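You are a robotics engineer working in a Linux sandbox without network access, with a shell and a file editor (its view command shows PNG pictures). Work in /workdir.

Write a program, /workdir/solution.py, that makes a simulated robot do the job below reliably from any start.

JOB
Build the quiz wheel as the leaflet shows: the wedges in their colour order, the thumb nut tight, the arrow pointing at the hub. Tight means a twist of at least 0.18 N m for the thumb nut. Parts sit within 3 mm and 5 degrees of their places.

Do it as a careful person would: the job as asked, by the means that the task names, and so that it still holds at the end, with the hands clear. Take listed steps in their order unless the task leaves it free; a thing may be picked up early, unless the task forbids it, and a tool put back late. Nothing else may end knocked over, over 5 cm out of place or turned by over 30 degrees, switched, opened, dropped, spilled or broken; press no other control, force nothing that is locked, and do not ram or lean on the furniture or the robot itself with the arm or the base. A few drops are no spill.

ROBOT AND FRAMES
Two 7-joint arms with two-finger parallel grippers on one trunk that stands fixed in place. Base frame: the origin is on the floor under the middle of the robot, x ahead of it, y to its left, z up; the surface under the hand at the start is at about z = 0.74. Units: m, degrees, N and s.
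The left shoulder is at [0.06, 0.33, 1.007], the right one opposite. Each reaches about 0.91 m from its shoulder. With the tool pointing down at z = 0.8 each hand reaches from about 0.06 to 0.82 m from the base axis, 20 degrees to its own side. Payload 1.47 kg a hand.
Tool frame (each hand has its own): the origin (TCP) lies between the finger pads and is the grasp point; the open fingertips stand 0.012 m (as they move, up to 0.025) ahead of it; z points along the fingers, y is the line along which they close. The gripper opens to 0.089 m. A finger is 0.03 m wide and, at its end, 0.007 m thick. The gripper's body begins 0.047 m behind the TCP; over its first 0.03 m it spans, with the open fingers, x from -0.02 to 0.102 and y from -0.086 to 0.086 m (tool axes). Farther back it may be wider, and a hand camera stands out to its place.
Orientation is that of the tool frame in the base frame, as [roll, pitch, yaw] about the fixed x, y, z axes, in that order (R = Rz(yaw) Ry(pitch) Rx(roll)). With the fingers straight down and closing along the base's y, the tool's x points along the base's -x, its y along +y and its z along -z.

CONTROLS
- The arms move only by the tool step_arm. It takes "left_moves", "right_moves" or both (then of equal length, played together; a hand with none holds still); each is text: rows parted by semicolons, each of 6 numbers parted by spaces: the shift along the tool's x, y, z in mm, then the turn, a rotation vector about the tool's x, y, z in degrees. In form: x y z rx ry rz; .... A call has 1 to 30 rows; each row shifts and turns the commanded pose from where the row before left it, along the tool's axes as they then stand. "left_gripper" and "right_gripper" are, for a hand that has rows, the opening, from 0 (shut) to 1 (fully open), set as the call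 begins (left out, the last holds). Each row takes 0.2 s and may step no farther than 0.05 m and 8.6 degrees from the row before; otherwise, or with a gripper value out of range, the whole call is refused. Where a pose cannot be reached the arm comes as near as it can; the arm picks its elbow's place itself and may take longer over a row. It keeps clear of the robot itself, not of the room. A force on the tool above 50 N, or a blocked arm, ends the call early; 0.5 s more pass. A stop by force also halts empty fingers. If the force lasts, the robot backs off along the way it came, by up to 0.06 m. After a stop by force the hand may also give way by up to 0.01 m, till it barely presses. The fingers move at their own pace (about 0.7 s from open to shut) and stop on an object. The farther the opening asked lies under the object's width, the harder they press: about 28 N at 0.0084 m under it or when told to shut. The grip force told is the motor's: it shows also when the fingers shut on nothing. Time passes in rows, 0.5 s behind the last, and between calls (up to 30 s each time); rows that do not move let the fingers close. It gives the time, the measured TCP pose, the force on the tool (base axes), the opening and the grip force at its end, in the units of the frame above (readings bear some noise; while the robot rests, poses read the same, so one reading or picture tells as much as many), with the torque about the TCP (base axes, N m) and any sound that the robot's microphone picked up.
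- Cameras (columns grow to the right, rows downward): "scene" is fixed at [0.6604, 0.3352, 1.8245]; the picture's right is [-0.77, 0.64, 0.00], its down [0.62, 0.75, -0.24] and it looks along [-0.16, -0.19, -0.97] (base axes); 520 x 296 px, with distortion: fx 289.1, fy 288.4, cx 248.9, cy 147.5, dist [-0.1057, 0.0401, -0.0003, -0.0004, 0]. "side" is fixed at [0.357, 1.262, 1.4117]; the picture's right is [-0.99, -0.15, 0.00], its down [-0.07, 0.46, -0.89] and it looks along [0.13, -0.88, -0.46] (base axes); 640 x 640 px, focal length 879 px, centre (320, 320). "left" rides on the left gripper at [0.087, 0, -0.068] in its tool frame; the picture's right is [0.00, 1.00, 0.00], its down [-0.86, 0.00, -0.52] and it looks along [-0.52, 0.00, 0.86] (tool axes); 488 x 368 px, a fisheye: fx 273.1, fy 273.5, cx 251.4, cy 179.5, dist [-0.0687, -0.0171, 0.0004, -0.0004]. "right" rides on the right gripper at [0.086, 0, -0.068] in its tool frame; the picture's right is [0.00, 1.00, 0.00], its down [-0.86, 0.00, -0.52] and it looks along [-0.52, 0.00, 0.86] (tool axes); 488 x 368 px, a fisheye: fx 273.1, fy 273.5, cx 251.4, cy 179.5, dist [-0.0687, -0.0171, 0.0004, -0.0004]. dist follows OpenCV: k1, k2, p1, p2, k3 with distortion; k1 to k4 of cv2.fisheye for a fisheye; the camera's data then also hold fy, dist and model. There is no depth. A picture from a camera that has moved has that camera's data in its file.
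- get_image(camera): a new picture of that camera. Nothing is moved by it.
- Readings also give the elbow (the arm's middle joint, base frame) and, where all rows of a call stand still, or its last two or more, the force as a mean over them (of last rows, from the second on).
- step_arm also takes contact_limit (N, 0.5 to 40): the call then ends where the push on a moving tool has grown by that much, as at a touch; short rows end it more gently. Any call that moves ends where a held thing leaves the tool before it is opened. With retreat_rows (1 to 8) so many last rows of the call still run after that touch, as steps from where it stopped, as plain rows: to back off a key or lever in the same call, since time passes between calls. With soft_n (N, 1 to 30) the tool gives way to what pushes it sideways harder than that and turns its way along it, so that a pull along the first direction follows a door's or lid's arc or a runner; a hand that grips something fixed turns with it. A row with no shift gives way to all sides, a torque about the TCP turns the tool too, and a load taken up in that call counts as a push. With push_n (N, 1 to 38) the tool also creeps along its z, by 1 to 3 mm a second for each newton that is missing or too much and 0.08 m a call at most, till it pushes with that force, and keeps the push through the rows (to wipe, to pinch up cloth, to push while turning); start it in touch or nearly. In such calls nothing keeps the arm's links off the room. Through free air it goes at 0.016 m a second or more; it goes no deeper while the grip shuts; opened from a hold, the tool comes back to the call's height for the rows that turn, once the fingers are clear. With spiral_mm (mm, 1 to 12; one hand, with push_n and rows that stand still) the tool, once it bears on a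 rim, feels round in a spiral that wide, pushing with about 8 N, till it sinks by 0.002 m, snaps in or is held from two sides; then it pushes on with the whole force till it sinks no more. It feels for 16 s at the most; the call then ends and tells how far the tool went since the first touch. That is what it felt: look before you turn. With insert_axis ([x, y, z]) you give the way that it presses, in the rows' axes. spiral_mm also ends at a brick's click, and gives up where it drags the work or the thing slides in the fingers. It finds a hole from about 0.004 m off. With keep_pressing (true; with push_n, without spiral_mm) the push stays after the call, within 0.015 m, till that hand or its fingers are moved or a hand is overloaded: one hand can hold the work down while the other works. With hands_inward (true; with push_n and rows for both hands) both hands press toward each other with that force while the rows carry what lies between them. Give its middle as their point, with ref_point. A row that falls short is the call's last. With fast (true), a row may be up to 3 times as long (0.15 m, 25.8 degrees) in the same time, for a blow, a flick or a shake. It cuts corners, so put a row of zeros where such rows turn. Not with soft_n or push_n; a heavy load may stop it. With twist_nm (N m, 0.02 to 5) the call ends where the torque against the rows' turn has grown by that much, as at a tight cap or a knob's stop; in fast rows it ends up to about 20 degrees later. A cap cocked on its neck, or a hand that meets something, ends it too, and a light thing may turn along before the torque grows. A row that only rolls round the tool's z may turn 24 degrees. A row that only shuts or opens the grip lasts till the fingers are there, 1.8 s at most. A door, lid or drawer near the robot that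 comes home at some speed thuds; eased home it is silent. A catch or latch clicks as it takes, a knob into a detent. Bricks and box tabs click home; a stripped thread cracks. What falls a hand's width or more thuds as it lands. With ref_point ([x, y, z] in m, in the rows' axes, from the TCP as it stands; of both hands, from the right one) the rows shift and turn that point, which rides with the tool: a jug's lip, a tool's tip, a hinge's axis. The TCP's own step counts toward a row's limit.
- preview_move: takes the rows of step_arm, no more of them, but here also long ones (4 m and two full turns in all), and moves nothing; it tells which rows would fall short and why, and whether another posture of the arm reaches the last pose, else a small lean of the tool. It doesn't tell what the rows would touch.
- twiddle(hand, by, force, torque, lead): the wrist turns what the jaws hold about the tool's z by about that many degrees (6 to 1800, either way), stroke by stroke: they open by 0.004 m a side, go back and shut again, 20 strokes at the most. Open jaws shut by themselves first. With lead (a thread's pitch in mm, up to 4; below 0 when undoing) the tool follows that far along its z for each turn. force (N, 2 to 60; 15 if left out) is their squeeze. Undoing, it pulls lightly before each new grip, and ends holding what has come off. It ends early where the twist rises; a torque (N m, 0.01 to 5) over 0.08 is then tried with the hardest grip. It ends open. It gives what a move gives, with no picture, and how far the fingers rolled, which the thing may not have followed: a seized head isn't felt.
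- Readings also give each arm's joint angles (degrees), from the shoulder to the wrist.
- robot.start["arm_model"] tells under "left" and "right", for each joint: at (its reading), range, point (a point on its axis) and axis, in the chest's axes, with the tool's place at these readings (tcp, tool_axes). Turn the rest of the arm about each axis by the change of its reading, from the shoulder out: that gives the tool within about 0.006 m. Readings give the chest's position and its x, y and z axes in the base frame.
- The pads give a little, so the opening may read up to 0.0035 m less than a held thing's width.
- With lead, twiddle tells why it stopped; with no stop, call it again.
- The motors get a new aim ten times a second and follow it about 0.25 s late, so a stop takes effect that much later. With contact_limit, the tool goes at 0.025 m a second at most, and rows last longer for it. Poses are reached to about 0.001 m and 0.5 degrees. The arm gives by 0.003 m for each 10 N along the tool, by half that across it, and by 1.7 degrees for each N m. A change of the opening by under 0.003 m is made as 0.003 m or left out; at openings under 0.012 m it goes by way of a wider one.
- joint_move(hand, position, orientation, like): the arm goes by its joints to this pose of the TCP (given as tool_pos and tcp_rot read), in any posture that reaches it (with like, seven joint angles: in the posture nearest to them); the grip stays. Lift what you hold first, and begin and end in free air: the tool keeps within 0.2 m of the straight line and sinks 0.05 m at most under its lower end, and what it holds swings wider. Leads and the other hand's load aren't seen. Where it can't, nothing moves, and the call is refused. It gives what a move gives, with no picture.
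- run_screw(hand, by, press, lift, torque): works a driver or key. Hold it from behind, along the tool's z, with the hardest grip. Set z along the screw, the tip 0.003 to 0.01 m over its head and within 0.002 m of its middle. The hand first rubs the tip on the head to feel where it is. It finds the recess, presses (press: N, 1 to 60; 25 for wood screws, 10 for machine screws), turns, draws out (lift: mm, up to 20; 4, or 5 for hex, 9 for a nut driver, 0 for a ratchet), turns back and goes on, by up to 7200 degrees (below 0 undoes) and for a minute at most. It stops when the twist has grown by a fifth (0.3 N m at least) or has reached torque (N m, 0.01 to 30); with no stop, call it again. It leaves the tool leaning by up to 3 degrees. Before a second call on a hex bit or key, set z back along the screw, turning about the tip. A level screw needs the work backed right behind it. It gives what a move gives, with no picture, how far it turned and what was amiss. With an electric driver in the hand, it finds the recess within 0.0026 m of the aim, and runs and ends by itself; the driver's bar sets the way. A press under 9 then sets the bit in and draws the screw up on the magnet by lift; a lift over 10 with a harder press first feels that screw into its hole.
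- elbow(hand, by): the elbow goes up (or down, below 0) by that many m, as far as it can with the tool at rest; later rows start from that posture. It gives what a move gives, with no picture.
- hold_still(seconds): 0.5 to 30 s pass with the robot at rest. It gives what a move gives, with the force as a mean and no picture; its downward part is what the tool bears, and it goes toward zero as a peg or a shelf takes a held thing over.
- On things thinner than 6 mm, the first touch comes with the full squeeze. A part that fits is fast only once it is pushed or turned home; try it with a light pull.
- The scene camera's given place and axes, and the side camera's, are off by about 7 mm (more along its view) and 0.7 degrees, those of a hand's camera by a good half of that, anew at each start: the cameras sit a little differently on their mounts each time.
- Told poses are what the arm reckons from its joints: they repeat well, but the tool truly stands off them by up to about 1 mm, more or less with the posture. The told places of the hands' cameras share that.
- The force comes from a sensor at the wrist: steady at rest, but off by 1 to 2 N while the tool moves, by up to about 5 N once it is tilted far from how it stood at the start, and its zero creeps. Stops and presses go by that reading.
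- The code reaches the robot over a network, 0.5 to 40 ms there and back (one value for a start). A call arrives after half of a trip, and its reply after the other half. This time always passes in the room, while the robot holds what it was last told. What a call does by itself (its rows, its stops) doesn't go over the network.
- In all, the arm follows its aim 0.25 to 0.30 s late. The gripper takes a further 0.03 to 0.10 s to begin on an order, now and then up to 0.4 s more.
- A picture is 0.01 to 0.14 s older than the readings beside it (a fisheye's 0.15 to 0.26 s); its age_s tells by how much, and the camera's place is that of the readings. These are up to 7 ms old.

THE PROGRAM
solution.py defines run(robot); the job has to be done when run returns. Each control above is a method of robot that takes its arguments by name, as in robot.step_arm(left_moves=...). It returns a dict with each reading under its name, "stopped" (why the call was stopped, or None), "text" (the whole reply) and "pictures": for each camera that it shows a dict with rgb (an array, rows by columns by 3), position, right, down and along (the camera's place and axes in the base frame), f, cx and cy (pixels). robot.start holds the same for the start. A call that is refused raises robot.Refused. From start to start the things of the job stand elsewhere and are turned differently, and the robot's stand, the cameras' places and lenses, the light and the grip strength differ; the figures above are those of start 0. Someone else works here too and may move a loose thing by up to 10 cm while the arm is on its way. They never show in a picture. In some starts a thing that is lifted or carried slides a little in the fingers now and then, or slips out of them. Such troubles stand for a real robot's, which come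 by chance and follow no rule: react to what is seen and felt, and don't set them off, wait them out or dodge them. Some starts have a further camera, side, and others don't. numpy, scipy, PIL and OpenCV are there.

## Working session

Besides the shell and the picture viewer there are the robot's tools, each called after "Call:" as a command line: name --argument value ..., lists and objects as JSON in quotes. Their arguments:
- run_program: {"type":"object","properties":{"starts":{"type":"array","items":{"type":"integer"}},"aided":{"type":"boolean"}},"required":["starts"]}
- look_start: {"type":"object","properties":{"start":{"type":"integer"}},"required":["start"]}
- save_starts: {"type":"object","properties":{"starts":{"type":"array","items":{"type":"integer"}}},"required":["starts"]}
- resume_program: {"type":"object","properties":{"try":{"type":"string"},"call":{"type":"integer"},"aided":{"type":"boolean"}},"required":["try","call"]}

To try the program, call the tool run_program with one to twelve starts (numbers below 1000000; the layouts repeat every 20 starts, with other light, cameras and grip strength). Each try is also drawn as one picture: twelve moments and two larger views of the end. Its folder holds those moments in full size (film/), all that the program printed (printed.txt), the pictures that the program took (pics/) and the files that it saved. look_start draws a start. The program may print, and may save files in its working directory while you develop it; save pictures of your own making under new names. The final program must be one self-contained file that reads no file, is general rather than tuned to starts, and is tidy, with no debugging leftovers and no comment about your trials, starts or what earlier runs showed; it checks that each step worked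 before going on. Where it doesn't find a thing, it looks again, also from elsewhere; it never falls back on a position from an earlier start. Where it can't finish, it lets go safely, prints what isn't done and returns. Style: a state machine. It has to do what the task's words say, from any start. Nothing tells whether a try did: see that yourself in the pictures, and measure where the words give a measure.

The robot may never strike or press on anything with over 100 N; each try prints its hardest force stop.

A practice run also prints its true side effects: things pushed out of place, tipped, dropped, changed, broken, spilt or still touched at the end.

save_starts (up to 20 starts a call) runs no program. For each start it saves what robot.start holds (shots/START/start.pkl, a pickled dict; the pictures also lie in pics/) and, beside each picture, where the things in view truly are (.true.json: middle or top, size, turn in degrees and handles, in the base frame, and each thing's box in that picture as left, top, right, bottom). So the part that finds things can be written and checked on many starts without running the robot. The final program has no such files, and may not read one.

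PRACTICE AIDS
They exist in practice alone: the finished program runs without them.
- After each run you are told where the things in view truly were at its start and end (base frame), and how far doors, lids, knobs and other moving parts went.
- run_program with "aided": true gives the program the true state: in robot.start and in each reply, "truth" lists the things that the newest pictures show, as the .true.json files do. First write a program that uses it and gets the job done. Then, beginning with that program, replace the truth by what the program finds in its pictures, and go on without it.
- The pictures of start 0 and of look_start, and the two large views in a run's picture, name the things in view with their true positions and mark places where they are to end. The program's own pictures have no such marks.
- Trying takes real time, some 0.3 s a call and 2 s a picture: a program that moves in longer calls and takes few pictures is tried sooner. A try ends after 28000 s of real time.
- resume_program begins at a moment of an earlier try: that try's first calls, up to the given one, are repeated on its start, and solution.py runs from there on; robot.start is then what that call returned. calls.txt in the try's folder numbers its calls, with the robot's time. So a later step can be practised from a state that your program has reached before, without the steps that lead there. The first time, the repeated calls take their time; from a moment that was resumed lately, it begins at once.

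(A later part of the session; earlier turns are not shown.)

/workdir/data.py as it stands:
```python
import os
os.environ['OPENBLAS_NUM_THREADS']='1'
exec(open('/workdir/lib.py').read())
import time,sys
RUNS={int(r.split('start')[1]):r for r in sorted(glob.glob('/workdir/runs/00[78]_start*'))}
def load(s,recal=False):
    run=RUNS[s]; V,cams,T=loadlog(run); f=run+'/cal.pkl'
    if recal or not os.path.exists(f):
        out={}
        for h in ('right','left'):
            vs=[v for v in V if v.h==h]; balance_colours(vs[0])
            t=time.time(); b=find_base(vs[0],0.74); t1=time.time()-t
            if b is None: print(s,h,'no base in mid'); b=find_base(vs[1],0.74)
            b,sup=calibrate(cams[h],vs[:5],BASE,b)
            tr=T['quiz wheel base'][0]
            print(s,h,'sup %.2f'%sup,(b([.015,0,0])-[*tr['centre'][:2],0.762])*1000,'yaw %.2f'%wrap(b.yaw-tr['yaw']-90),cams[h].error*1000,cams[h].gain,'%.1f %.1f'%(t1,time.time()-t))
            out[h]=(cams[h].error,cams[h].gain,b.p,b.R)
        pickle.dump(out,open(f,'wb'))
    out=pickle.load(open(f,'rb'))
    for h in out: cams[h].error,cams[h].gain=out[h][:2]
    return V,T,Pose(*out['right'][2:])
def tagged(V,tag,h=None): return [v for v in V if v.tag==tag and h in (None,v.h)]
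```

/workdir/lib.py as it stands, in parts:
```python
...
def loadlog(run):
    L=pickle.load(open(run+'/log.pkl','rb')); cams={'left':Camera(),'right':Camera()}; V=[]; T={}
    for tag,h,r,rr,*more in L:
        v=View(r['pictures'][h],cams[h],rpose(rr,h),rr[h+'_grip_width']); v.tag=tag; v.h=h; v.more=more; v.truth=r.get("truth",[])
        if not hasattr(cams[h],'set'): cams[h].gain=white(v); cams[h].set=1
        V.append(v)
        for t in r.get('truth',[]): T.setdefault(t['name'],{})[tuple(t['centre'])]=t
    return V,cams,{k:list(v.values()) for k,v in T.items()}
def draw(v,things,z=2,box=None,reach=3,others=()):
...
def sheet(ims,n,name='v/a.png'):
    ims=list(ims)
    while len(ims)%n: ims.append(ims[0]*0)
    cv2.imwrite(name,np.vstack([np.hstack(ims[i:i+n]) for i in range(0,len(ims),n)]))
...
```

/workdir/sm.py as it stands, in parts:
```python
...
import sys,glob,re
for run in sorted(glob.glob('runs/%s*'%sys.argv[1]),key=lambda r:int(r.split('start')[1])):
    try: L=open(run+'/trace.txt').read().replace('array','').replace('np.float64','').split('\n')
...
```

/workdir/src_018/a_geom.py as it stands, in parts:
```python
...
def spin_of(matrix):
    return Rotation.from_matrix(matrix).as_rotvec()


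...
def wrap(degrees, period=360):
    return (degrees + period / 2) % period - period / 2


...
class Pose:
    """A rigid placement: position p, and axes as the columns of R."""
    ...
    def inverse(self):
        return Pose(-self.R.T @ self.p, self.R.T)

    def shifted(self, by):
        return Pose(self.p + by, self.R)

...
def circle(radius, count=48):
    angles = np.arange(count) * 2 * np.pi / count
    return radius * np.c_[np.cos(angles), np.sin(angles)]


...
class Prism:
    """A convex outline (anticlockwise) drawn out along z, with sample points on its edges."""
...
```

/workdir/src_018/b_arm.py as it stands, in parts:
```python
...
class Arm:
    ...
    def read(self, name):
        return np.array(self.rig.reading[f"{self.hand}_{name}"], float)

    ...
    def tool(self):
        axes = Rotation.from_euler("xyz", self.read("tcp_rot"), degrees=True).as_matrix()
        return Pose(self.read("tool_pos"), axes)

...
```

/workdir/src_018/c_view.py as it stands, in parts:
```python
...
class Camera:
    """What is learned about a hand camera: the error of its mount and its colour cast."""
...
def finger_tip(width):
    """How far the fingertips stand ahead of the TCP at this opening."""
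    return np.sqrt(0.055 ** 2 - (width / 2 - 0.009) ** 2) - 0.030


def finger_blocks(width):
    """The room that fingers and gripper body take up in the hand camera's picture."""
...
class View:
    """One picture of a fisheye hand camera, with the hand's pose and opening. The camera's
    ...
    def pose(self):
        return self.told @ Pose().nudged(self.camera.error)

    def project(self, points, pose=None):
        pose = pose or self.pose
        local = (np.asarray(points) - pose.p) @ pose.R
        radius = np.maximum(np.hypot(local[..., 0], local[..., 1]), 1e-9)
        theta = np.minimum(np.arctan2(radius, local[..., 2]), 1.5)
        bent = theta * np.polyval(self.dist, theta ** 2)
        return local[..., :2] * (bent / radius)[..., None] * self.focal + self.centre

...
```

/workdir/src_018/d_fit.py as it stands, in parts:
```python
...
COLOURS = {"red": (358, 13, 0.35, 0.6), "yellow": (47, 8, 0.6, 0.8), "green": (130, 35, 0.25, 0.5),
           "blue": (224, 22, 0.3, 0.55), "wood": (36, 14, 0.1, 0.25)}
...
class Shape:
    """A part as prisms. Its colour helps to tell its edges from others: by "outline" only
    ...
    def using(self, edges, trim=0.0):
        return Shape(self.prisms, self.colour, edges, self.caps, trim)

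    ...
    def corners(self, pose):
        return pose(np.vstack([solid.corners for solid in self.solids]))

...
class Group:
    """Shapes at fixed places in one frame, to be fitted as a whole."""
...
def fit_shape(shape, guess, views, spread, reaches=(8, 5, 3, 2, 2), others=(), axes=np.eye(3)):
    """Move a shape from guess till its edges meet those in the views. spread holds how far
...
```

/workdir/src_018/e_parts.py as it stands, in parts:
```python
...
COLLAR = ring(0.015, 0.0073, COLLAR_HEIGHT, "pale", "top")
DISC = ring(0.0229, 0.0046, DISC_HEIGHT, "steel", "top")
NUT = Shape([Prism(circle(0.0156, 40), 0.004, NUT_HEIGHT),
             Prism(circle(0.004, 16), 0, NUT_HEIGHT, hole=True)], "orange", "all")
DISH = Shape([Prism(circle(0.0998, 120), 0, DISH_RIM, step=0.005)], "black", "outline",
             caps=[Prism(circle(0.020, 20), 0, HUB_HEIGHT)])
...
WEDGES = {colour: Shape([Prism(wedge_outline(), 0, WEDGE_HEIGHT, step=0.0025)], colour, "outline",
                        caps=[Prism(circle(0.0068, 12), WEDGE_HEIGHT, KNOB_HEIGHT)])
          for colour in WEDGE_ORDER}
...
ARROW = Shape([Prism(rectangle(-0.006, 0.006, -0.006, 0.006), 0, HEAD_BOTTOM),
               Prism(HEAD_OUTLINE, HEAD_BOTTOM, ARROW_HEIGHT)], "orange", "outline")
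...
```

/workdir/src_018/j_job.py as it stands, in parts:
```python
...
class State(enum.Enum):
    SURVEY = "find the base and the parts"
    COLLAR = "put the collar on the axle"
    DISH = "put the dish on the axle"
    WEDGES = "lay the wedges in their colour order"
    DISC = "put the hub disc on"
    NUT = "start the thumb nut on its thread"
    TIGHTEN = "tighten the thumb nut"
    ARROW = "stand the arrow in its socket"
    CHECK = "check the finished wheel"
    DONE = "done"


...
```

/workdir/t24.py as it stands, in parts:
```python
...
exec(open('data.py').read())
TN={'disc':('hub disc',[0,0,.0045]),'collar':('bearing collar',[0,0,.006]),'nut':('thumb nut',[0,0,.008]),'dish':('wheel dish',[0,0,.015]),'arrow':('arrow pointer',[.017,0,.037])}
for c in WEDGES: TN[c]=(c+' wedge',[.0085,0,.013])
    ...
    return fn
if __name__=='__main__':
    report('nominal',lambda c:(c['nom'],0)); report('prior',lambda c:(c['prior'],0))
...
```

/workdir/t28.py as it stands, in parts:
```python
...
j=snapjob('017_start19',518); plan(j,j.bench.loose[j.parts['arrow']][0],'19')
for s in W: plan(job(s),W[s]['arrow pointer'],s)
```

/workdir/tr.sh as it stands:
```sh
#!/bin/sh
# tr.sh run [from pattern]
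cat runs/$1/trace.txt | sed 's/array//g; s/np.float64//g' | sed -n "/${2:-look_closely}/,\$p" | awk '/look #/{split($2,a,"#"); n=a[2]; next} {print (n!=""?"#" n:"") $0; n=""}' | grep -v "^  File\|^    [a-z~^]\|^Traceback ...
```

```bash
cd /workdir && cat lib.py | head -60 && python3 - <<'E'
import pickle
L=pickle.load(open('runs/018_start100/log.pkl','rb'))
print([t for t in L[33][2]['truth'] if 'red' in t['name']])
E
./tr.sh 018_start100 "STATE WEDGES" 220 | sed -n 12,50p
```

```text
import pickle, json, glob, os
for f in sorted(glob.glob('/workdir/src/[a-g]_*.py')): exec(compile(open(f).read(),f,'exec'))
np.set_printoptions(precision=2,suppress=True,linewidth=170)
def rpose(r,h): return Pose(r[h+'_tool_pos'],Rotation.from_euler('xyz',r[h+'_tcp_rot'],degrees=True).as_matrix())
def white(v):
    im=v.raw; mx=im.max(2); mn=im.min(2); m=(mx>90)&(mx<250)&(mn>0.75*mx)
    return 1/np.median(im[m]/im[m].mean(1,keepdims=True),0)
def loadlog(run):
    L=pickle.load(open(run+'/log.pkl','rb')); cams={'left':Camera(),'right':Camera()}; V=[]; T={}
    for tag,h,r,rr,*more in L:
        v=View(r['pictures'][h],cams[h],rpose(rr,h),rr[h+'_grip_width']); v.tag=tag; v.h=h; v.more=more; v.truth=r.get("truth",[])
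        if not hasattr(cams[h],'set'): cams[h].gain=white(v); cams[h].set=1
        V.append(v)
        for t in r.get('truth',[]): T.setdefault(t['name'],{})[tuple(t['centre'])]=t
    return V,cams,{k:list(v.values()) for k,v in T.items()}
def draw(v,things,z=2,box=None,reach=3,others=()):
    im=cv2.resize(v.raw[:,:,::-1].astype(np.uint8),None,fx=z,fy=z,interpolation=cv2.INTER_CUBIC); P=[]
    for shape,pose in things:
        pts,px,n=shape.contour(pose,v,list(others)+[t for t in things if t[1] is not pose and t[0].prisms is not shape.prisms])
        if not len(pts): continue
        o,w=find_edges(v,shape,px,n,reach); P.append(px)
        for a,b,c in zip(px,px+o[:,None]*n,w):
            f=lambda q:tuple(int(round(x)) for x in ((q+0.5)*z-0.5)*8)
            cv2.circle(im,f(a),6,(0,255,0) if c>0.5 else (0,0,255),-1,cv2.LINE_AA,3)
            if c>0.5: cv2.line(im,f(a),f(b),(255,0,255),1,cv2.LINE_AA,3)
    if box:
        c=(np.vstack(P).min(0)+np.vstack(P).max(0))/2 if P else v.centre
        im=cv2.getRectSubPix(im,(box*z,box*z),tuple(float(round(x)) for x in c*z))
    return im
def sheet(ims,n,name='v/a.png'):
    ims=list(ims)
    while len(ims)%n: ims.append(ims[0]*0)
    cv2.imwrite(name,np.vstack([np.hstack(ims[i:i+n]) for i in range(0,len(ims),n)]))
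def fitdims(make,d0,poses,views,spread,dsp,reaches=(8,5,3,3,2,2,2),bias=0.05):
    "joint fit of dims (mm) and poses; make(d,i)"
    from scipy.spatial import cKDTree
    nd=len(d0); n=len(poses); x=np.r_[np.zeros(6*n),np.array(d0)/1000,0]; prior=x.copy()
    sp=np.r_[list(np.r_[spread[:3],np.radians(spread[3:])])*n,np.ones(nd)*dsp/1000,bias]
    for reach in reaches:
        M=[];D=[]
        for i,g in enumerate(poses):
            sh=make(x[6*n:-1],i); ms=match_edges(sh,g.nudged(x[6*i:6*i+6]),views[i] if isinstance(views[0],list) else views,reach,())
            allp=lambda s:np.vstack([np.c_[p.points,p.faces+100*k] for k,p in enumerate(s.prisms)])
            A=allp(sh); tg=np.vstack([p.tangents for p in sh.prisms]); J=[]
            for e in np.eye(nd):
                B=allp(make(x[6*n:-1]+e*1e-5,i)); dd=B[cKDTree(B).query(A)[1],:3]-A[:,:3]; J.append((dd-tg*(dd*tg).sum(1)[:,None])/1e-5)
            J=np.stack(J,2); tr=cKDTree(A[:,:3])
            M+=[(i,m,J[tr.query(m[1])[1]]) for m in ms]
        dc=x[6*n:-1].copy()
        res=lambda v:np.concatenate([((m[0].project(poses[i].nudged(v[6*i:6*i+6])(m[1]+J@(v[6*n:-1]-dc)))-m[2])*m[3]).sum(1)+v[-1] for i,m,J in M])
        w=np.concatenate([m[4] for i,m,J in M]); x=solve(res,w,x,prior,sp,reach/2)
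    r=res(x); print('dims',x[6*n:-1]*1000,'bias',round(x[-1],2),'sup',(w*(abs(r)<1)).mean().round(2),'mad',np.median(abs(r)).round(2))
    return x[6*n:-1],[g.nudged(x[6*i:6*i+6]) for i,g in enumerate(poses)]
[{'name': 'red wedge', 'centre': [0.462, 0.238, 0.761], 'size': [0.072, 0.074, 0.026], 'yaw': -98.0, 'tilt': 0, 'foot_top_z': [0.748, 0.774]}, {'name': 'red wedge', 'centre': [0.548, 0.102, 0.808], 'size': [0.072, 0.074, 0.026], 'yaw': 8.0, 'tilt': 4, 'foot_top_z': [0.792, 0.825]}]
#29   fit follow_base group2 sup 0.93 n261 moved [-0.2 -0.8  0. ] [-0.  0.  0.]
  follow_wheel call 149 cpu 0.1 {0: '-0.5/0.7'}
   fit wedges green sup 0.93 n104 moved [-0.2  0.1  0.5] [0.  1.2 0.1]
STATE WEDGES call 149 t 250.4
#31  look_closely call 158 cpu 2.1 ('red wedge', '[598.3 493.6 747.1] yaw 25.3 tilt 13.2')
  plan_grip call 158 cpu 0.6 ('round', 'cost 0.1 lean 13 roll -32 open 27')
#32   fit take red sup 0.94 n95 moved [ 0.1  0.5 -0.9] [-0.1 -0.2 -0. ]
   call 164 step_arm left {'contact_limit': 4} -> row 15 (left): touch [597.3 503.7 781.9] F [0.3, 0.5, 0.2] T [-0.16, 0.05, -0.02] w 0.0273 t 275.1
  take call 165 cpu 0.1 ('red wedge', 0.0132, ([-1.1,  0. ,  0. ]))
#33   fit measure_held red sup 0.33 n67 moved [ 0.3  1.2 -0.2] [0.6 0.1 1.8]
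  measure_held call 170 cpu 0.7 (([-1.1,  0. ,  0. ]), ([0., 0., 0.]), 0.0128)
   fit follow_base group2 sup 0.82 n224 moved [-0.4 -0.2  0.1] [-0.  -0.   0.1]
   call 174 step_arm left {'contact_limit': 4} -> row 19 (left): touch [547.6  89.8 817. ] F [0.5, 0.3, 0.1] T [-0.1, 0.04, 0.0] w 0.0128 t 292.7
SETBACK WEDGES the red wedge does not go into the dish
#34   fit follow_base group2 sup 0.83 n264 moved [0.9 0.5 0. ] [-0.   0.  -0.1]
  follow_wheel call 180 cpu 0.1 {0: '-2.2/5.1'}
STATE WEDGES call 180 t 303.0
#35   fit measure_held red sup 0.30 n66 moved [ 0.   0.5 -0.1] [ 0.3 -0.1 -1.3]
  measure_held call 185 cpu 0.5 (([-1.1,  0. ,  0. ]), ([0., 0., 0.]), 0.0128)
   fit follow_base group2 sup 0.80 n216 moved [-0.8 -0.3  0.1] [-0.  -0.   0.1]
   call 189 step_arm left {'contact_limit': 4} -> row 21 (left): touch [549.9  91.3 817.2] F [0.2, 0.4, 0.2] T [-0.1, 0.04, 0.0] w 0.0128 t 322.2
SETBACK WEDGES the red wedge does not go into the dish
#36   fit follow_base group2 sup 0.82 n264 moved [0.4 0.2 0. ] [-0.   0.  -0.1]
  follow_wheel call 195 cpu 0.1 {0: '-5.5/5.5'}
STATE WEDGES call 195 t 332.5
#37   fit measure_held red sup 0.30 n67 moved [0.3 0.7 0. ] [ 0.2  0.  -1. ]
  measure_held call 200 cpu 0.6 (([-1.1,  0. ,  0. ]), ([0., 0., 0.]), 0.0128)
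   fit follow_base group2 sup 0.82 n208 moved [-0.5 -0.1  0.1] [ 0.  -0.   0.1]
   call 204 step_arm left {'contact_limit': 4} -> row 21 (left): touch [553.   91.6 817.3] F [0.0, -1.4, -0.1] T [-0.12, 0.07, -0.01] w 0.0128 t 351.7
SETBACK WEDGES the red wedge does not go into the dish
   call 209 step_arm left {'contact_limit': 4} -> row 10 (left): touch [597.2 500.7 785. ] F [0.2, 0.6, -0.6] T [-0.14, 0.04, -0.02] w 0.0128 t 363.4
  let_go red wedge [ 62.4 448.9  -9.6] yaw 23.9 tilt 13.3 F [ 0.2  0.6 -0.6] call 209
#38   fit follow_base group2 sup 0.92 n260 moved [ 0.5 -0.3  0. ] [-0.  0. -0.]
STATE WEDGES call 215 t 371.4
#40  look_closely call 221 cpu 3.2 ('green wedge', '[587.3  72.1 778.6] yaw 42.7 tilt 0.5')
  plan_grip call 221 cpu 0.2 ('round', 'cost 0.0 lean 1 roll 39 open 27')
#41   fit take green sup 0.81 n98 moved [ 0.2 -0.4 -0.6] [-1.1 -0.5  0.3]
   call 226 step_arm left {'contact_limit': 4} -> row 15 (left): touch [587.5  72.2 813. ] F [0.0, 0.8, 0.4] T [-0.11, 0.02, -0.01] w 0.0273 t 387.9
  take call 227 cpu 0.1 ('green wedge', 0.0128, ([-0.3,  0. ,  0. ]))
```

```bash
cd /workdir && cat vf.py; B=300 Z=2 N=2 python3 vf.py 018_start100 32 33 34 35
```

```text
# vf.py run idx... : draw the fits made on these views
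exec(open('data.py').read())
run='runs/'+sys.argv[1]; V,cams,T=loadlog(run); F=pickle.load(open(run+'/fits.pkl','rb'))
SH={'base':BASE,'collar':COLLAR,'disc':DISC,'nut':NUT,'dish':DISH,'arrow':ARROW,**WEDGES}
ims=[]
z=int(os.environ.get('Z',3)); box=int(os.environ.get('B',220))
for i in map(int,sys.argv[2:]):
    v=V[i]; v.camera.error,v.camera.gain=v.more
    th=[(SH[f[1]].using(f[7]),Pose(f[5],f[6])) for f in F if i in f[2] and f[1] in SH and f[0] not in('measure_held','follow_wheel') and (f[0]!='follow_base' or box>300)]
    if os.environ.get('RAW'):
        im=draw(v,[],z=z)
    else: im=draw(v,th,z=z)
    c=v.project(v.tool([0,0,0.02])) if not os.environ.get('C') else v.centre
    ims.append(cv2.getRectSubPix(im,(min(box,488)*z,min(box,368)*z),(float(round(c[0]*z)),float(round(min(c[1],368-min(box,368)/2)*z)))))
sheet(ims,min(len(ims),int(os.environ.get('N',3))))
```

View /workdir/v/a.png

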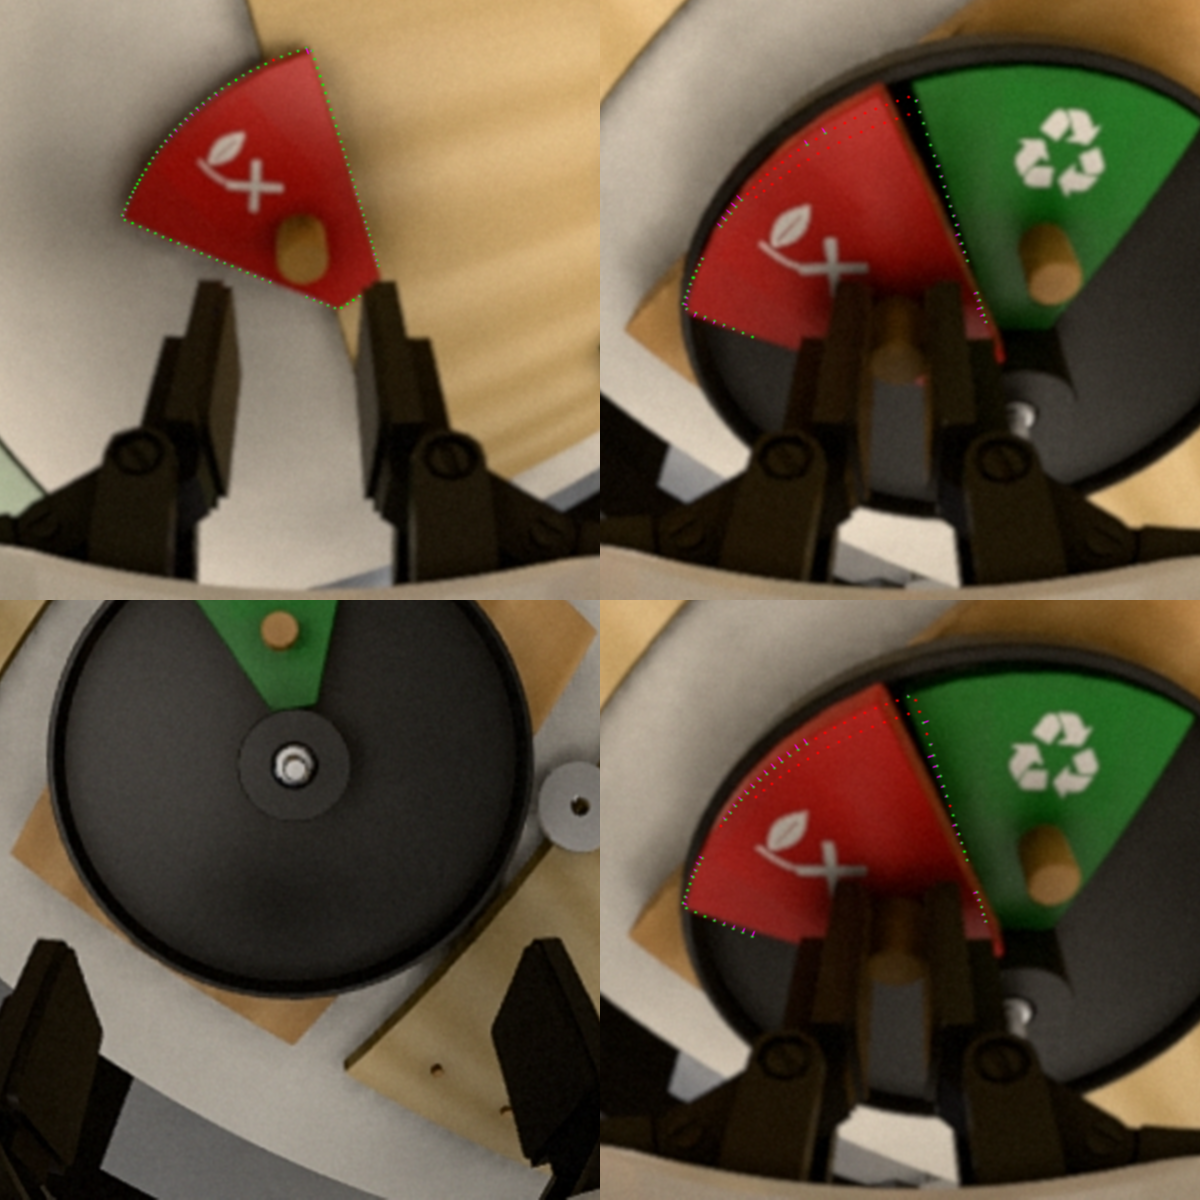

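```bash
cd /workdir && cat > t32.py <<'E'
# in-hand fit variants against truth (018 logs; prior = guess of the logged first fit)
exec(open('data.py').read())
TN={'disc':('hub disc',[0,0,.0045]),'collar':('bearing collar',[0,0,.006]),'nut':('thumb nut',[0,0,.008]),'dish':('wheel dish',[0,0,.015]),'arrow':('arrow pointer',[.017,0,.037])}
for c in WEDGES: TN[c]=(c+' wedge',[.0085,0,.013])
SH={'collar':COLLAR,'disc':DISC,'nut':NUT,'dish':DISH,'arrow':ARROW,**WEDGES}
def cases(prefs):
    f='/tmp/held2_%s.pkl'%'_'.join(prefs)
    if os.path.exists(f): return pickle.load(open(f,'rb'))
    out=[]
    for run in sorted(r for p in prefs for r in glob.glob('runs/%s*'%p)):
        V,_,_=loadlog(run); F=pickle.load(open(run+'/fits.pkl','rb'))
        for n,g in enumerate(F):
            if g[0]=='take': prior=None
            if g[0]=='measure_held' and prior is None: prior=V[g[2][0]].tool.inverse()@Pose(g[3],g[4])
            if g[0]!='held': continue
            v=V[g[2][0]]; nom=v.tool.inverse()@Pose(g[3],g[4])
            b=[h for h in F[n:n+4] if h[0]=='follow_base' and h[1]=='base' and h[2]==g[2]]
            t=sorted([t for t in v.truth if t['name']==TN[g[1]][0]],key=lambda t:np.linalg.norm(t['centre']-g[5]))
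            if not b or not t: continue
            tb=[t for t in v.truth if t['name']=='quiz wheel base'][0]; be=Pose(b[0][5],b[0][6])([.015,0,0])-[*tb['centre'][:2],.762]
            pk=lambda v:(v.raw.astype(np.uint8),v.told.p,v.told.R,v.focal,v.centre,v.dist,v.tool.p,v.tool.R,*v.more,v.fingers[0].corners[:,1].max())
            out.append(dict(run=run[5:],i=g[2][0],name=g[1],view=pk(v),nom=(nom.p,nom.R),prior=(prior.p,prior.R),true=v.tool.inverse()(t[0]['centre']+be*[1,1,0]),t=t[0],base=(b[0][5],b[0][6])))
    pickle.dump(out,open(f,'wb')); return out
def mk(d):
    v=View.__new__(View); v.raw=d[0].astype(np.float32); v.told=Pose(d[1],d[2]); v.focal,v.centre,v.dist=d[3:6]; v.tool=Pose(d[6],d[7]); v.camera=Camera(); v.camera.error,v.camera.gain=d[8:10]; v.fingers=finger_blocks(2*(0.0005-d[10])); v.maps={}; return v
C=cases(tuple(os.environ.get('P','018').split(',')))
for c in C: c['v']=mk(c['view']); c['prior']=Pose(*c['prior']); c['nom']=Pose(*c['nom'])
W=[c for c in C if c['name'] in WEDGES]
def err(c,p):
    w=c['v'].tool@p; z=WEDGES['red'].corners(w)[:,2]
    return np.r_[(p(TN[c['name']][1])-c['true'])*1000,w.tilt-c['t']['tilt'],wrap(w.yaw-c['t']['yaw']-90,90)]
def report(label,fn,each=0):
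    t=time.time(); R=[fn(c) for c in W]; E=np.array([err(c,r[0]) for r,c in zip(R,W)]); S=np.array([r[1] for r in R])
    print('%-26s'%label,'med',np.median(E,0).round(1),'sd',E.std(0).round(1),'sup %.2f low %d'%(S.mean(),(S<.7).sum()),'bad',(np.abs(E-np.median(E,0))[:,[0,1,3]]>[2,2,2]).any(1).sum(),'%.1fs'%((time.time()-t)/len(W)))
    for c,e,r in zip(W,E,R):
        if each and (r[1]<each or (np.abs(e-np.median(E,0))[[0,1,3]]>[2,2,2]).any()): print('    ',c['run'],c['i'],c['name'],e.round(1),'tilt',c['t']['tilt'],'%.2f'%r[1],*r[2:])
def var(spread,reaches,edges='outline'):
    def fn(c):
        v=c['v']; f=fit_shape(SH[c['name']].using(edges),v.tool@c['prior'],[v],spread,reaches,axes=v.tool.R)
        return v.tool.inverse()@f.pose,f.support,f.count
    return fn
if __name__=='__main__':
    print(len(W))
    report('prior',lambda c:(c['prior'],1))
    report('narrow',var([.001,.0005,.001,1,2,3],(4,3,2,2)))
    report('wide',var([.003,.001,.003,3,8,8],(14,10,7,5,3,2,2)),.8)
    report('wide2',var([.0015,.0005,.0015,1,6,8],(14,10,7,5,3,2,2)),.8)
E
python3 t32.py | head -70
```

```text
110
prior                      med [-0.7 -0.  -0.6 -0.8  0. ] sd [0.8 0.6 0.7 1.2 1.7] sup 1.00 low 0 bad 13 0.0s
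narrow                     med [-0.2 -0.1  0.4 -0.2 -0. ] sd [0.7 0.5 0.9 1.2 1.3] sup 0.92 low 10 bad 7 0.0s
wide                       med [-0.3 -0.1  0.8  0.3 -0. ] sd [0.7 0.8 0.9 1.2 0.6] sup 0.96 low 0 bad 9 0.0s
     018_start100 35 red [-1.5 -2.6  2.8  1.2  0.9] tilt 4 0.84 71
     018_start100 37 red [-0.9 -3.3  2.9  0.1  1.3] tilt 6 0.87 70
     018_start100 48 red [ 0.9 -1.2  0.9 -1.4 -0.4] tilt 2 0.79 70
     018_start102 94 blue [-0.7 -0.3  1.5  2.4 -0. ] tilt 0 0.99 75
     018_start104 45 yellow [-0.3  0.8 -0.2  4.5 -2.2] tilt 1 0.96 69
     018_start105 37 red [-0.6 -0.9 -1.1  1.4  1.4] tilt 2 0.79 68
     018_start107 40 red [ 0.3  0.5  1.  -2.7 -0.2] tilt 7 0.97 76
     018_start108 40 yellow [-1.4 -1.  -0.4  1.5  2.5] tilt 2 0.72 68
     018_start112 35 red [-2.  -3.5  2.5  3.9  1.5] tilt 1 0.89 68
     018_start113 27 green [ 0.4 -0.2  0.5 -1.8  0.3] tilt 3 0.99 69
     018_start113 39 yellow [ 0.1  1.1  1.1  2.3 -0.5] tilt 1 0.97 72
     018_start113 45 blue [-0.4  0.4 -0.   2.8  0. ] tilt 0 0.97 70
wide2                      med [-0.2 -0.1  0.8 -0.  -0.1] sd [0.7 0.6 0.8 1.  0.5] sup 0.95 low 4 bad 5 0.0s
     018_start100 33 red [ 1.  -0.3 -0.2 -1.7 -0.5] tilt 4 0.67 70
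     018_start100 35 red [ 0.4 -0.6  1.1  0.9 -0.5] tilt 4 0.63 73
     018_start100 37 red [ 1.5 -0.8  0.9 -1.3 -1. ] tilt 6 0.57 73
     018_start100 48 red [ 1.  -1.2  0.5 -1.5 -0.3] tilt 2 0.78 71
     018_start102 94 blue [-0.6 -0.2  1.3  2.1 -0. ] tilt 0 0.99 75
     018_start105 37 red [-0.6 -0.5 -0.3 -0.1  0.9] tilt 2 0.74 69
     018_start107 40 red [ 0.4  0.5  0.9 -2.6 -0.2] tilt 7 0.97 76
     018_start107 47 red [ 0.2 -1.1  0.9  2.8  1.2] tilt 1 0.78 70
     018_start108 40 yellow [-1.1 -0.6 -1.4 -0.6  2.6] tilt 2 0.68 68
     018_start112 35 red [-1.8 -3.1  1.9  1.5  1.4] tilt 1 0.82 69
     018_start113 45 blue [-0.5  0.3  0.2  2.7  0.1] tilt 0 0.98 70
```

```bash
cd /workdir && cat > t33.py <<'E'
exec(open('t32.py').read().split("if __name__")[0])
ims=[]
for run,i in (('018_start100',33),('018_start100',37),('018_start112',35),('018_start108',40),('018_start107',40),('018_start104',45)):
    c=[c for c in W if c['run']==run and c['i']==i][0]; v=c['v']
    p,s,n=var([.003,.001,.003,3,8,8],(14,10,7,5,3,2,2))(c)
    print(run,i,(p.p-c['nom'].p)*1000,np.degrees(spin_of(p.R@c['nom'].R.T)),'yaw in hand',p.yaw)
    im=draw(v,[(SH[c['name']],v.tool@p)],z=3); ce=v.project((v.tool@p)([.018,0,.01]))
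    ims.append(cv2.getRectSubPix(im,(570,570),tuple(float(round(x*3)) for x in ce)))
sheet(ims,3)
E
python3 t33.py
```

```text
018_start100 33 [-0.61 -1.47  2.46] [-2.1  -3.95 -7.61] yaw in hand -47.65552727354419
018_start100 37 [ 0.91 -1.96  3.23] [-3.29  4.7  -7.11] yaw in hand -47.16790997649016
018_start112 35 [-2.38 -1.41  1.84] [-2.49 -4.06 -1.25] yaw in hand -51.314175837925305
018_start108 40 [-0.44 -0.29  0.96] [-2.34  2.54 -1.42] yaw in hand -51.414449992786864
018_start107 40 [ 1.06 -0.22  2.77] [-0.54 -4.22 -1.86] yaw in hand -31.922298381142028
018_start104 45 [-0.11 -0.32 -0.31] [ 3.3  -4.22  1.87] yaw in hand 61.958659975136456
```

View /workdir/v/a.png

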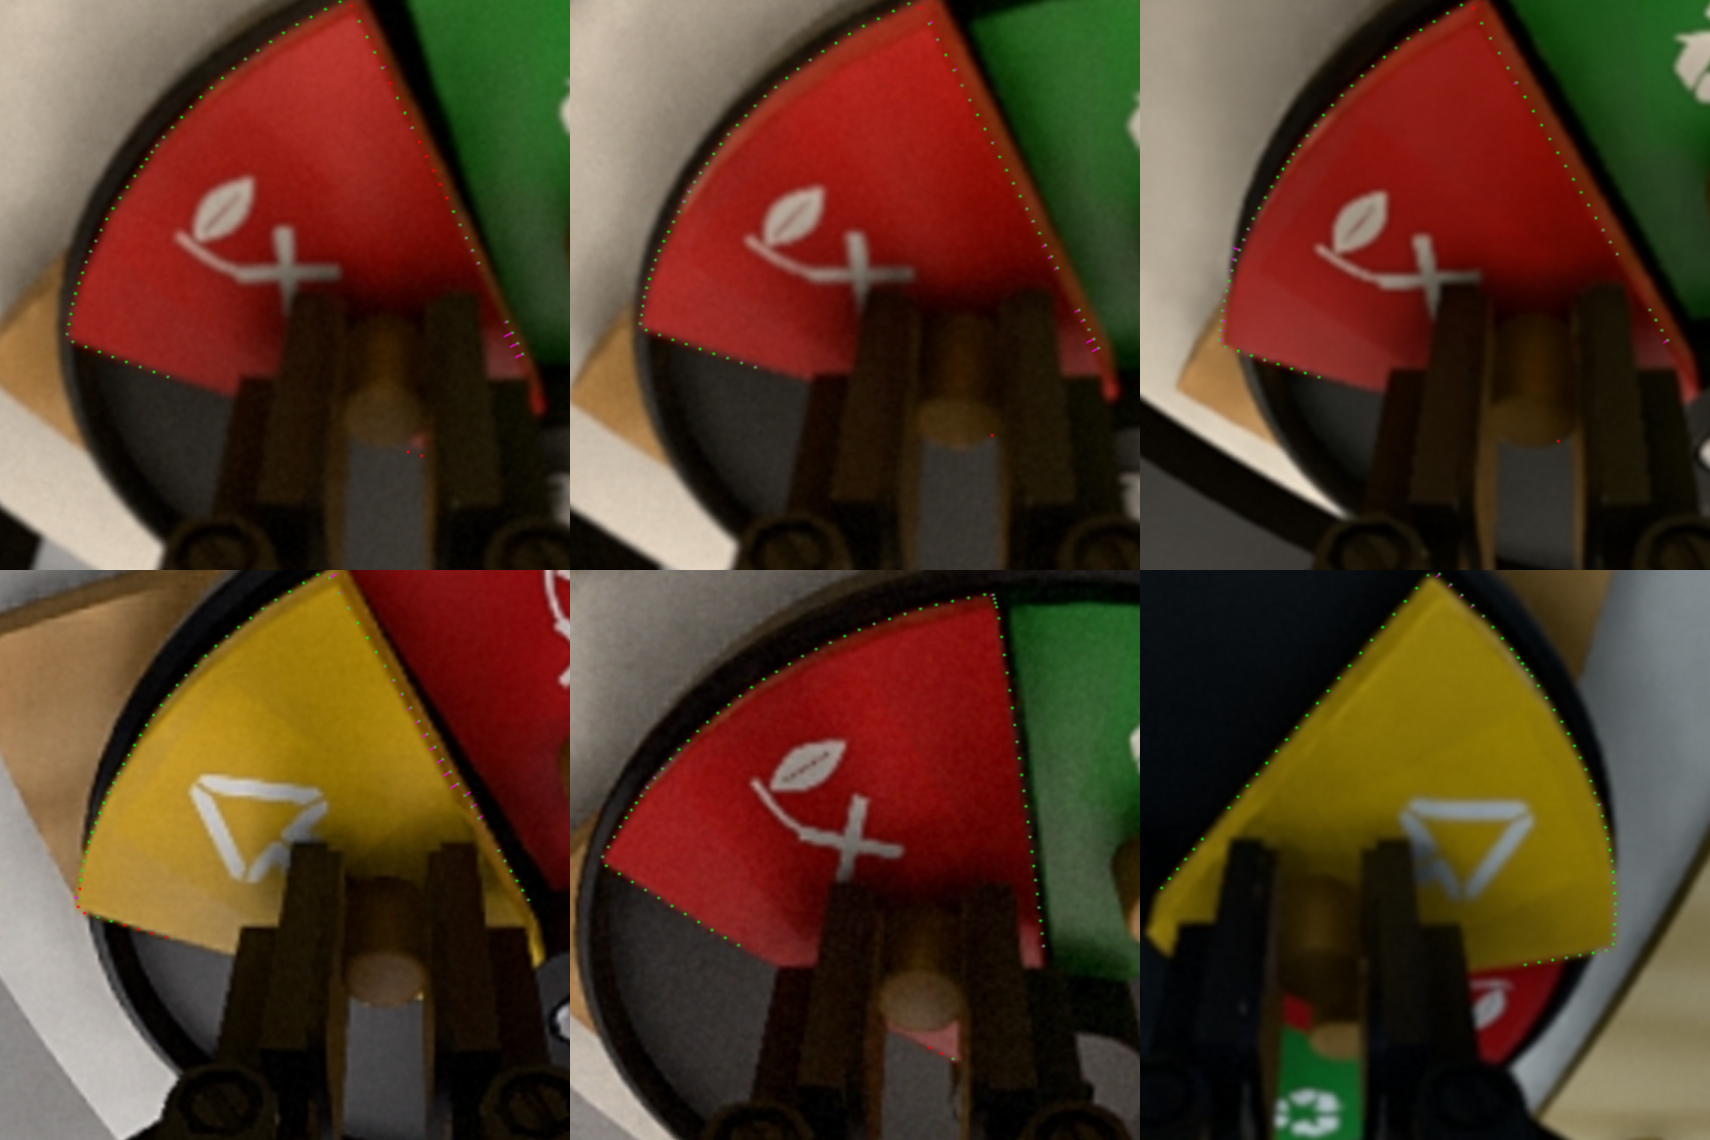

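```bash
cd /workdir && cat > t34.py <<'E'
exec(open('t32.py').read().split("if __name__")[0])
COLOURS.update({'hred':(6,24,.35,.6),'hyellow':(42,15,.6,.8),'hgreen':(130,45,.25,.5),'hblue':(215,35,.2,.45)})
def v2(spread,reaches,wide=True,back=.008):
    def fn(c):
        v=c['v']; s=SH[c['name']]; s=Shape(s.prisms,'h'*wide+s.colour,'outline',s.caps)
        pads=Pose((finger_tip(.013)-back)*Z); place=pads.inverse()@c['prior']
        f=fit_shape(Group([(s,place)]),v.tool@pads,[v],spread,reaches,axes=v.tool.R)
        p=v.tool.inverse()@f.pose
        return p@place,f.support,f.count,((p.p-pads.p)*1000).round(1),np.degrees(spin_of(p.R)).round(1)
    return fn
R=(14,10,7,5,3,2,2)
if __name__=='__main__':
  report('narrowcol',v2([.001,.0003,.001,.5,5,6],R,False))
  report('wide',v2([.001,.0003,.001,.5,5,6],R),.8)
  report('wide',v2([.002,.0003,.002,.5,5,6],R))
  report('wide',v2([.001,.0003,.001,.5,3,6],R))
  report('wide',v2([.001,.0005,.001,1,3,6],R))
  report('wide',v2([.0005,.0003,.0005,.5,3,6],R))
E
python3 t34.py | head -50
```

```text
narrowcol                  med [-0.2 -0.1  0.6 -0.1 -0. ] sd [0.7 0.5 0.9 1.2 0.6] sup 0.95 low 6 bad 13 0.1s
wide                       med [-0.1 -0.1  0.6 -0.  -0. ] sd [0.6 0.5 0.8 1.1 0.4] sup 0.97 low 0 bad 9 0.1s
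     018_start100 33 red [ 0.8 -0.2 -0.1 -3.3 -0.8] tilt 4 0.97 71 [ 2.5 -0.5  1.5] [ 0.2 -0.8 -6.2]
     018_start102 94 blue [-0.6 -0.2  1.2  2.2 -0. ] tilt 0 1.00 75 [ 0.7 -0.1  1.2] [ 0.1  2.1 -0. ]
     018_start107 40 red [ 0.3  0.6  0.9 -3.6 -0.2] tilt 7 0.98 75 [ 2.3 -0.3  2.8] [-0.3 -3.4 -1.9]
     018_start110 45 blue [0.1 0.  0.6 2.2 0.1] tilt 0 0.99 65 [0.1 0.3 1.2] [-0.   2.3  0.1]
     018_start112 47 yellow [ 0.6  0.3 -0.8 -2.6  0.2] tilt 5 0.97 74 [3.3 0.3 1.1] [-0.2 -2.6  1.5]
     018_start112 71 red [ 0.4 -0.1 -0.2  2.   0.8] tilt 0 0.97 70 [1.  0.2 0.2] [-0.2  2.   0.2]
     018_start113 33 red [ 1.4 -0.2 -0.7 -2.2 -0. ] tilt 3 1.00 67 [ 1.6 -0.3  0.9] [ 0.2 -0.8 -1.2]
     018_start113 45 blue [-0.4  0.3  0.1  3.   0.1] tilt 0 0.97 70 [ 0.4 -0.1  0.9] [0.2 2.9 0.1]
     018_start119 45 blue [ 0.1 -0.3 -0.1  2.6 -0. ] tilt 0 1.00 64 [0.2 0.4 0.7] [-0.2  2.6  0. ]
wide                       med [-0.2 -0.1  0.8 -0.2 -0.1] sd [0.7 0.5 0.9 1.1 0.4] sup 0.98 low 0 bad 8 0.0s
wide                       med [-0.1 -0.1  0.6 -0.1 -0. ] sd [0.6 0.5 0.8 1.1 0.4] sup 0.97 low 0 bad 7 0.0s
wide                       med [-0.1 -0.1  0.5 -0.1 -0. ] sd [0.6 0.5 0.8 1.1 0.4] sup 0.97 low 0 bad 7 0.0s
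wide                       med [-0.  -0.   0.1  0.1 -0. ] sd [0.6 0.5 0.9 1.4 0.6] sup 0.93 low 5 bad 15 0.0s
```

```bash
cd /workdir && cat > t35.py <<'E'
exec(open('t34.py').read().split("if __name__==")[0])
def v3(spread,reaches,r=.0065,top=.026,back=.008,edges='top',n=40):
    K=Shape([Prism(circle(r,n),.010,top)],'wood',edges)
    def fn(c):
        v=c['v']; s=SH[c['name']]; s=Shape(s.prisms,'h'+s.colour,'outline')
        pads=Pose((finger_tip(.013)-back)*Z); place=pads.inverse()@c['prior']
        G=Group([(s,place),(K,place.shifted(0))])
        f=fit_shape(G,v.tool@pads,[v],spread,reaches,axes=v.tool.R)
        p=v.tool.inverse()@f.pose; c['G']=[(m,f.pose@q) for m,q in G.members]
        return p@place,f.support,f.count,((p.p-pads.p)*1000).round(1),np.degrees(spin_of(p.R)).round(1)
    return fn
if __name__=='__main__':
  S=[.002,.0003,.002,.5,4,6]
  report('knob',v3(S,R),.8)
  ims=[]
  for c in W[::14]:
    v=c['v']; im=draw(v,c['G'],z=6); ce=v.project(c['G'][1][1]([0,0,.02])); ims.append(cv2.getRectSubPix(im,(400,400),tuple(float(round(x*6)) for x in ce)))
  sheet(ims,4)
  for r,top in ((.0065,.0255),(.0065,.0265),(.0062,.026),(.0068,.026)): report('knob %s %s'%(r,top),v3(S,R,r,top))
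E
python3 t35.py | head -40
```

```text
knob                       med [-0.3 -0.   1.   0.1 -0.1] sd [0.7 0.5 0.9 1.1 0.4] sup 0.80 low 4 bad 8 0.1s
     018_start100 27 green [-0.4 -0.5  1.4  1.2 -0.4] tilt 3 0.76 101 [ 1.  -0.3  2.7] [0.5 4.1 0. ]
     018_start100 33 red [ 0.9 -0.3  0.5 -1.  -0.7] tilt 4 0.79 101 [ 2.8 -0.5  1.9] [ 0.3 -3.2 -6.3]
     018_start100 42 green [-0.2 -0.4  2.6  1.8  0.3] tilt 1 0.79 102 [-0.2 -0.2  2.4] [0.2 2.7 0.4]
     018_start100 48 red [ 0.9 -1.2  0.7 -1.3 -0.4] tilt 2 0.78 101 [ 1.1 -0.5  1.1] [ 0.2 -0.8 -2.3]
     018_start100 58 yellow [ 1.3 -0.3  0.9  0.7 -0.5] tilt 2 0.75 101 [-0.3 -0.3  1.5] [ 0.   2.9 -3.8]
     018_start100 76 red [-0.3 -0.6  1.8 -0.6  0.1] tilt 1 0.74 108 [ 0.3 -0.6  1.5] [ 0.4  0.2 -0.6]
     018_start100 84 yellow [-0.5  0.2  1.1  0.3 -0.3] tilt 0 0.72 110 [ 1.2 -0.6  1.2] [ 0.3 -0.3  0.7]
     018_start100 90 blue [-0.7 -0.7  2.2  0.2  0. ] tilt 1 0.70 109 [ 0.3 -0.5  2. ] [ 0.4 -1.5 -0.1]
     018_start102 69 red [ 0.1  0.9  1.   0.5 -0. ] tilt 1 0.75 111 [-0.3  0.2  1.6] [-0.2 -1.3  0. ]
     018_start102 94 blue [-0.9 -0.3  2.1  2.2  0. ] tilt 0 0.88 106 [ 0.4 -0.2  2.2] [-0.4  2.1 -0. ]
     018_start102 100 green [-0.9 -0.1  1.5 -0.1  0. ] tilt 1 0.77 104 [-0.1 -0.   3. ] [ 0.2 -0.8  7.3]
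     018_start102 112 red [ 0.2 -0.2  0.7 -0.  -0.2] tilt 1 0.71 106 [0.3 0.2 1.6] [-0.1 -1.   0.1]
     018_start102 120 yellow [ 0.3  0.4  0.6 -0.7  0.3] tilt 1 0.80 111 [0.9 0.1 1.7] [-0.1 -0.4 -0.2]
     018_start102 129 blue [-0.3  0.5  2.   0.8 -0.4] tilt 0 0.74 110 [0.4 0.1 2.5] [-0.  -1.   0.4]
     018_start102 137 blue [-0.4  0.2  1.9 -0.8 -0.1] tilt 1 0.73 111 [0.1 0.2 1.7] [ 0.  -0.4  0.2]
     018_start102 139 blue [-0.9 -0.   1.7  0.5 -0.8] tilt 1 0.79 109 [-0.1  0.1  2.3] [0.  0.9 0.6]
     018_start104 27 green [ 0.2 -0.1 -0.4 -0.8  0. ] tilt 1 0.73 99 [0.7 0.2 0.3] [0.1 0.4 0.3]
     018_start104 39 red [ 0.6  0.4 -0.3 -1.9 -0.7] tilt 2 0.85 104 [1.8 0.5 0.7] [-0.   0.4  0.5]
     018_start104 45 yellow [-0.9  0.5  0.7  0.5 -0.9] tilt 1 0.72 100 [0.7 0.2 1.3] [-0.  -1.5  0.7]
     018_start104 57 green [-1.1 -0.5  1.4  0.5  0.4] tilt 0 0.80 98 [0.2 0.2 1.5] [-0.4 -0.2 -0.2]
     018_start104 63 red [ 0.6  0.7 -0.8 -1.2 -0.1] tilt 3 0.68 94 [0.7 0.3 0.2] [-0.  -1.5 -0.1]
     018_start105 31 green [-0.8  0.1 -0.1 -0.9  0.2] tilt 1 0.76 104 [ 0.8 -0.2  1.7] [ 0.3 -0.1 -0. ]
     018_start105 77 yellow [-0.4 -0.2  0.1  0.2  0.2] tilt 0 0.77 110 [-0.6 -0.2  2. ] [0.2 0.1 0.9]
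     018_start105 83 blue [-1.   0.3  1.   0.6 -0.6] tilt 1 0.79 101 [ 0.7 -0.2  2.1] [ 0.4 -1.5  2.6]
     018_start107 33 red [ 0.5  0.4  1.8  0.4 -1.1] tilt 1 0.75 109 [ 0.1 -0.1  3.1] [-0.1 -1.1  0. ]
     018_start107 40 red [ 0.2  0.5  1.3 -2.8 -0.2] tilt 7 0.84 107 [ 2.3 -0.4  3.1] [-0.2 -4.2 -1.8]
     018_start107 47 red [ 1.  -0.2  0.7  0.7 -0.1] tilt 1 0.78 101 [ 0.5 -0.3  1.7] [0.3 1.5 4.6]
     018_start107 92 yellow [ 0.2 -0.5  2.   0.3 -0.9] tilt 0 0.78 108 [ 0.1 -0.6  2. ] [ 0.3 -0.1  1.3]
     018_start107 98 blue [ 0.1  0.1  2.7  0.2 -0.1] tilt 1 0.76 111 [ 0.7 -0.6  3. ] [ 0.4 -0.8  0.7]
     018_start108 70 yellow [-0.7 -0.6  0.9  0.6  0.8] tilt 1 0.75 109 [0.1 0.2 2. ] [-0.1 -1.6  0.1]
     018_start108 76 blue [-0.9 -0.6  1.7 -0.3  0.1] tilt 1 0.73 105 [-0.2  0.1  1.8] [ 0.  -0.6 -0. ]
     018_start110 27 green [-0.9  0.4  1.1 -0.9  0.3] tilt 1 0.76 108 [-0.3 -0.   1.2] [-0.  -0.1 -0.8]
     018_start110 39 yellow [ 0.  -0.2  2.5  0.2 -0.3] tilt 1 0.77 104 [1.1 0.3 1.9] [-0.  -1.2  0.5]
     018_start110 45 blue [0.1 0.  0.6 2.7 0. ] tilt 0 0.78 95 [0.1 0.3 1.3] [-0.1  2.8  0.2]
     018_start110 61 green [ 0.6  0.5  0.3  1.5 -0.5] tilt 0 0.73 103 [0.5 0.3 0.7] [0.1 1.3 0.2]
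     018_start110 73 red [ 0.3  0.2  1.   0.3 -0.1] tilt 0 0.73 101 [0.4 0.2 1.1] [-0.1 -0.3  4.2]
     018_start110 80 red [1.  0.  0.2 1.7 0.2] tilt 0 0.68 98 [-0.3 -0.   0.3] [-0.   1.8  0.2]
     018_start110 86 yellow [ 0.2  0.2  0.7 -0.8  0.6] tilt 1 0.73 110 [-0.5  0.1  1.3] [-0.   0.   0.2]
     018_start110 92 blue [-0.6 -0.   1.6  0.6 -0.4] tilt 0 0.73 112 [0.2 0.  1.6] [ 0.  -0.6 -0.3]
```

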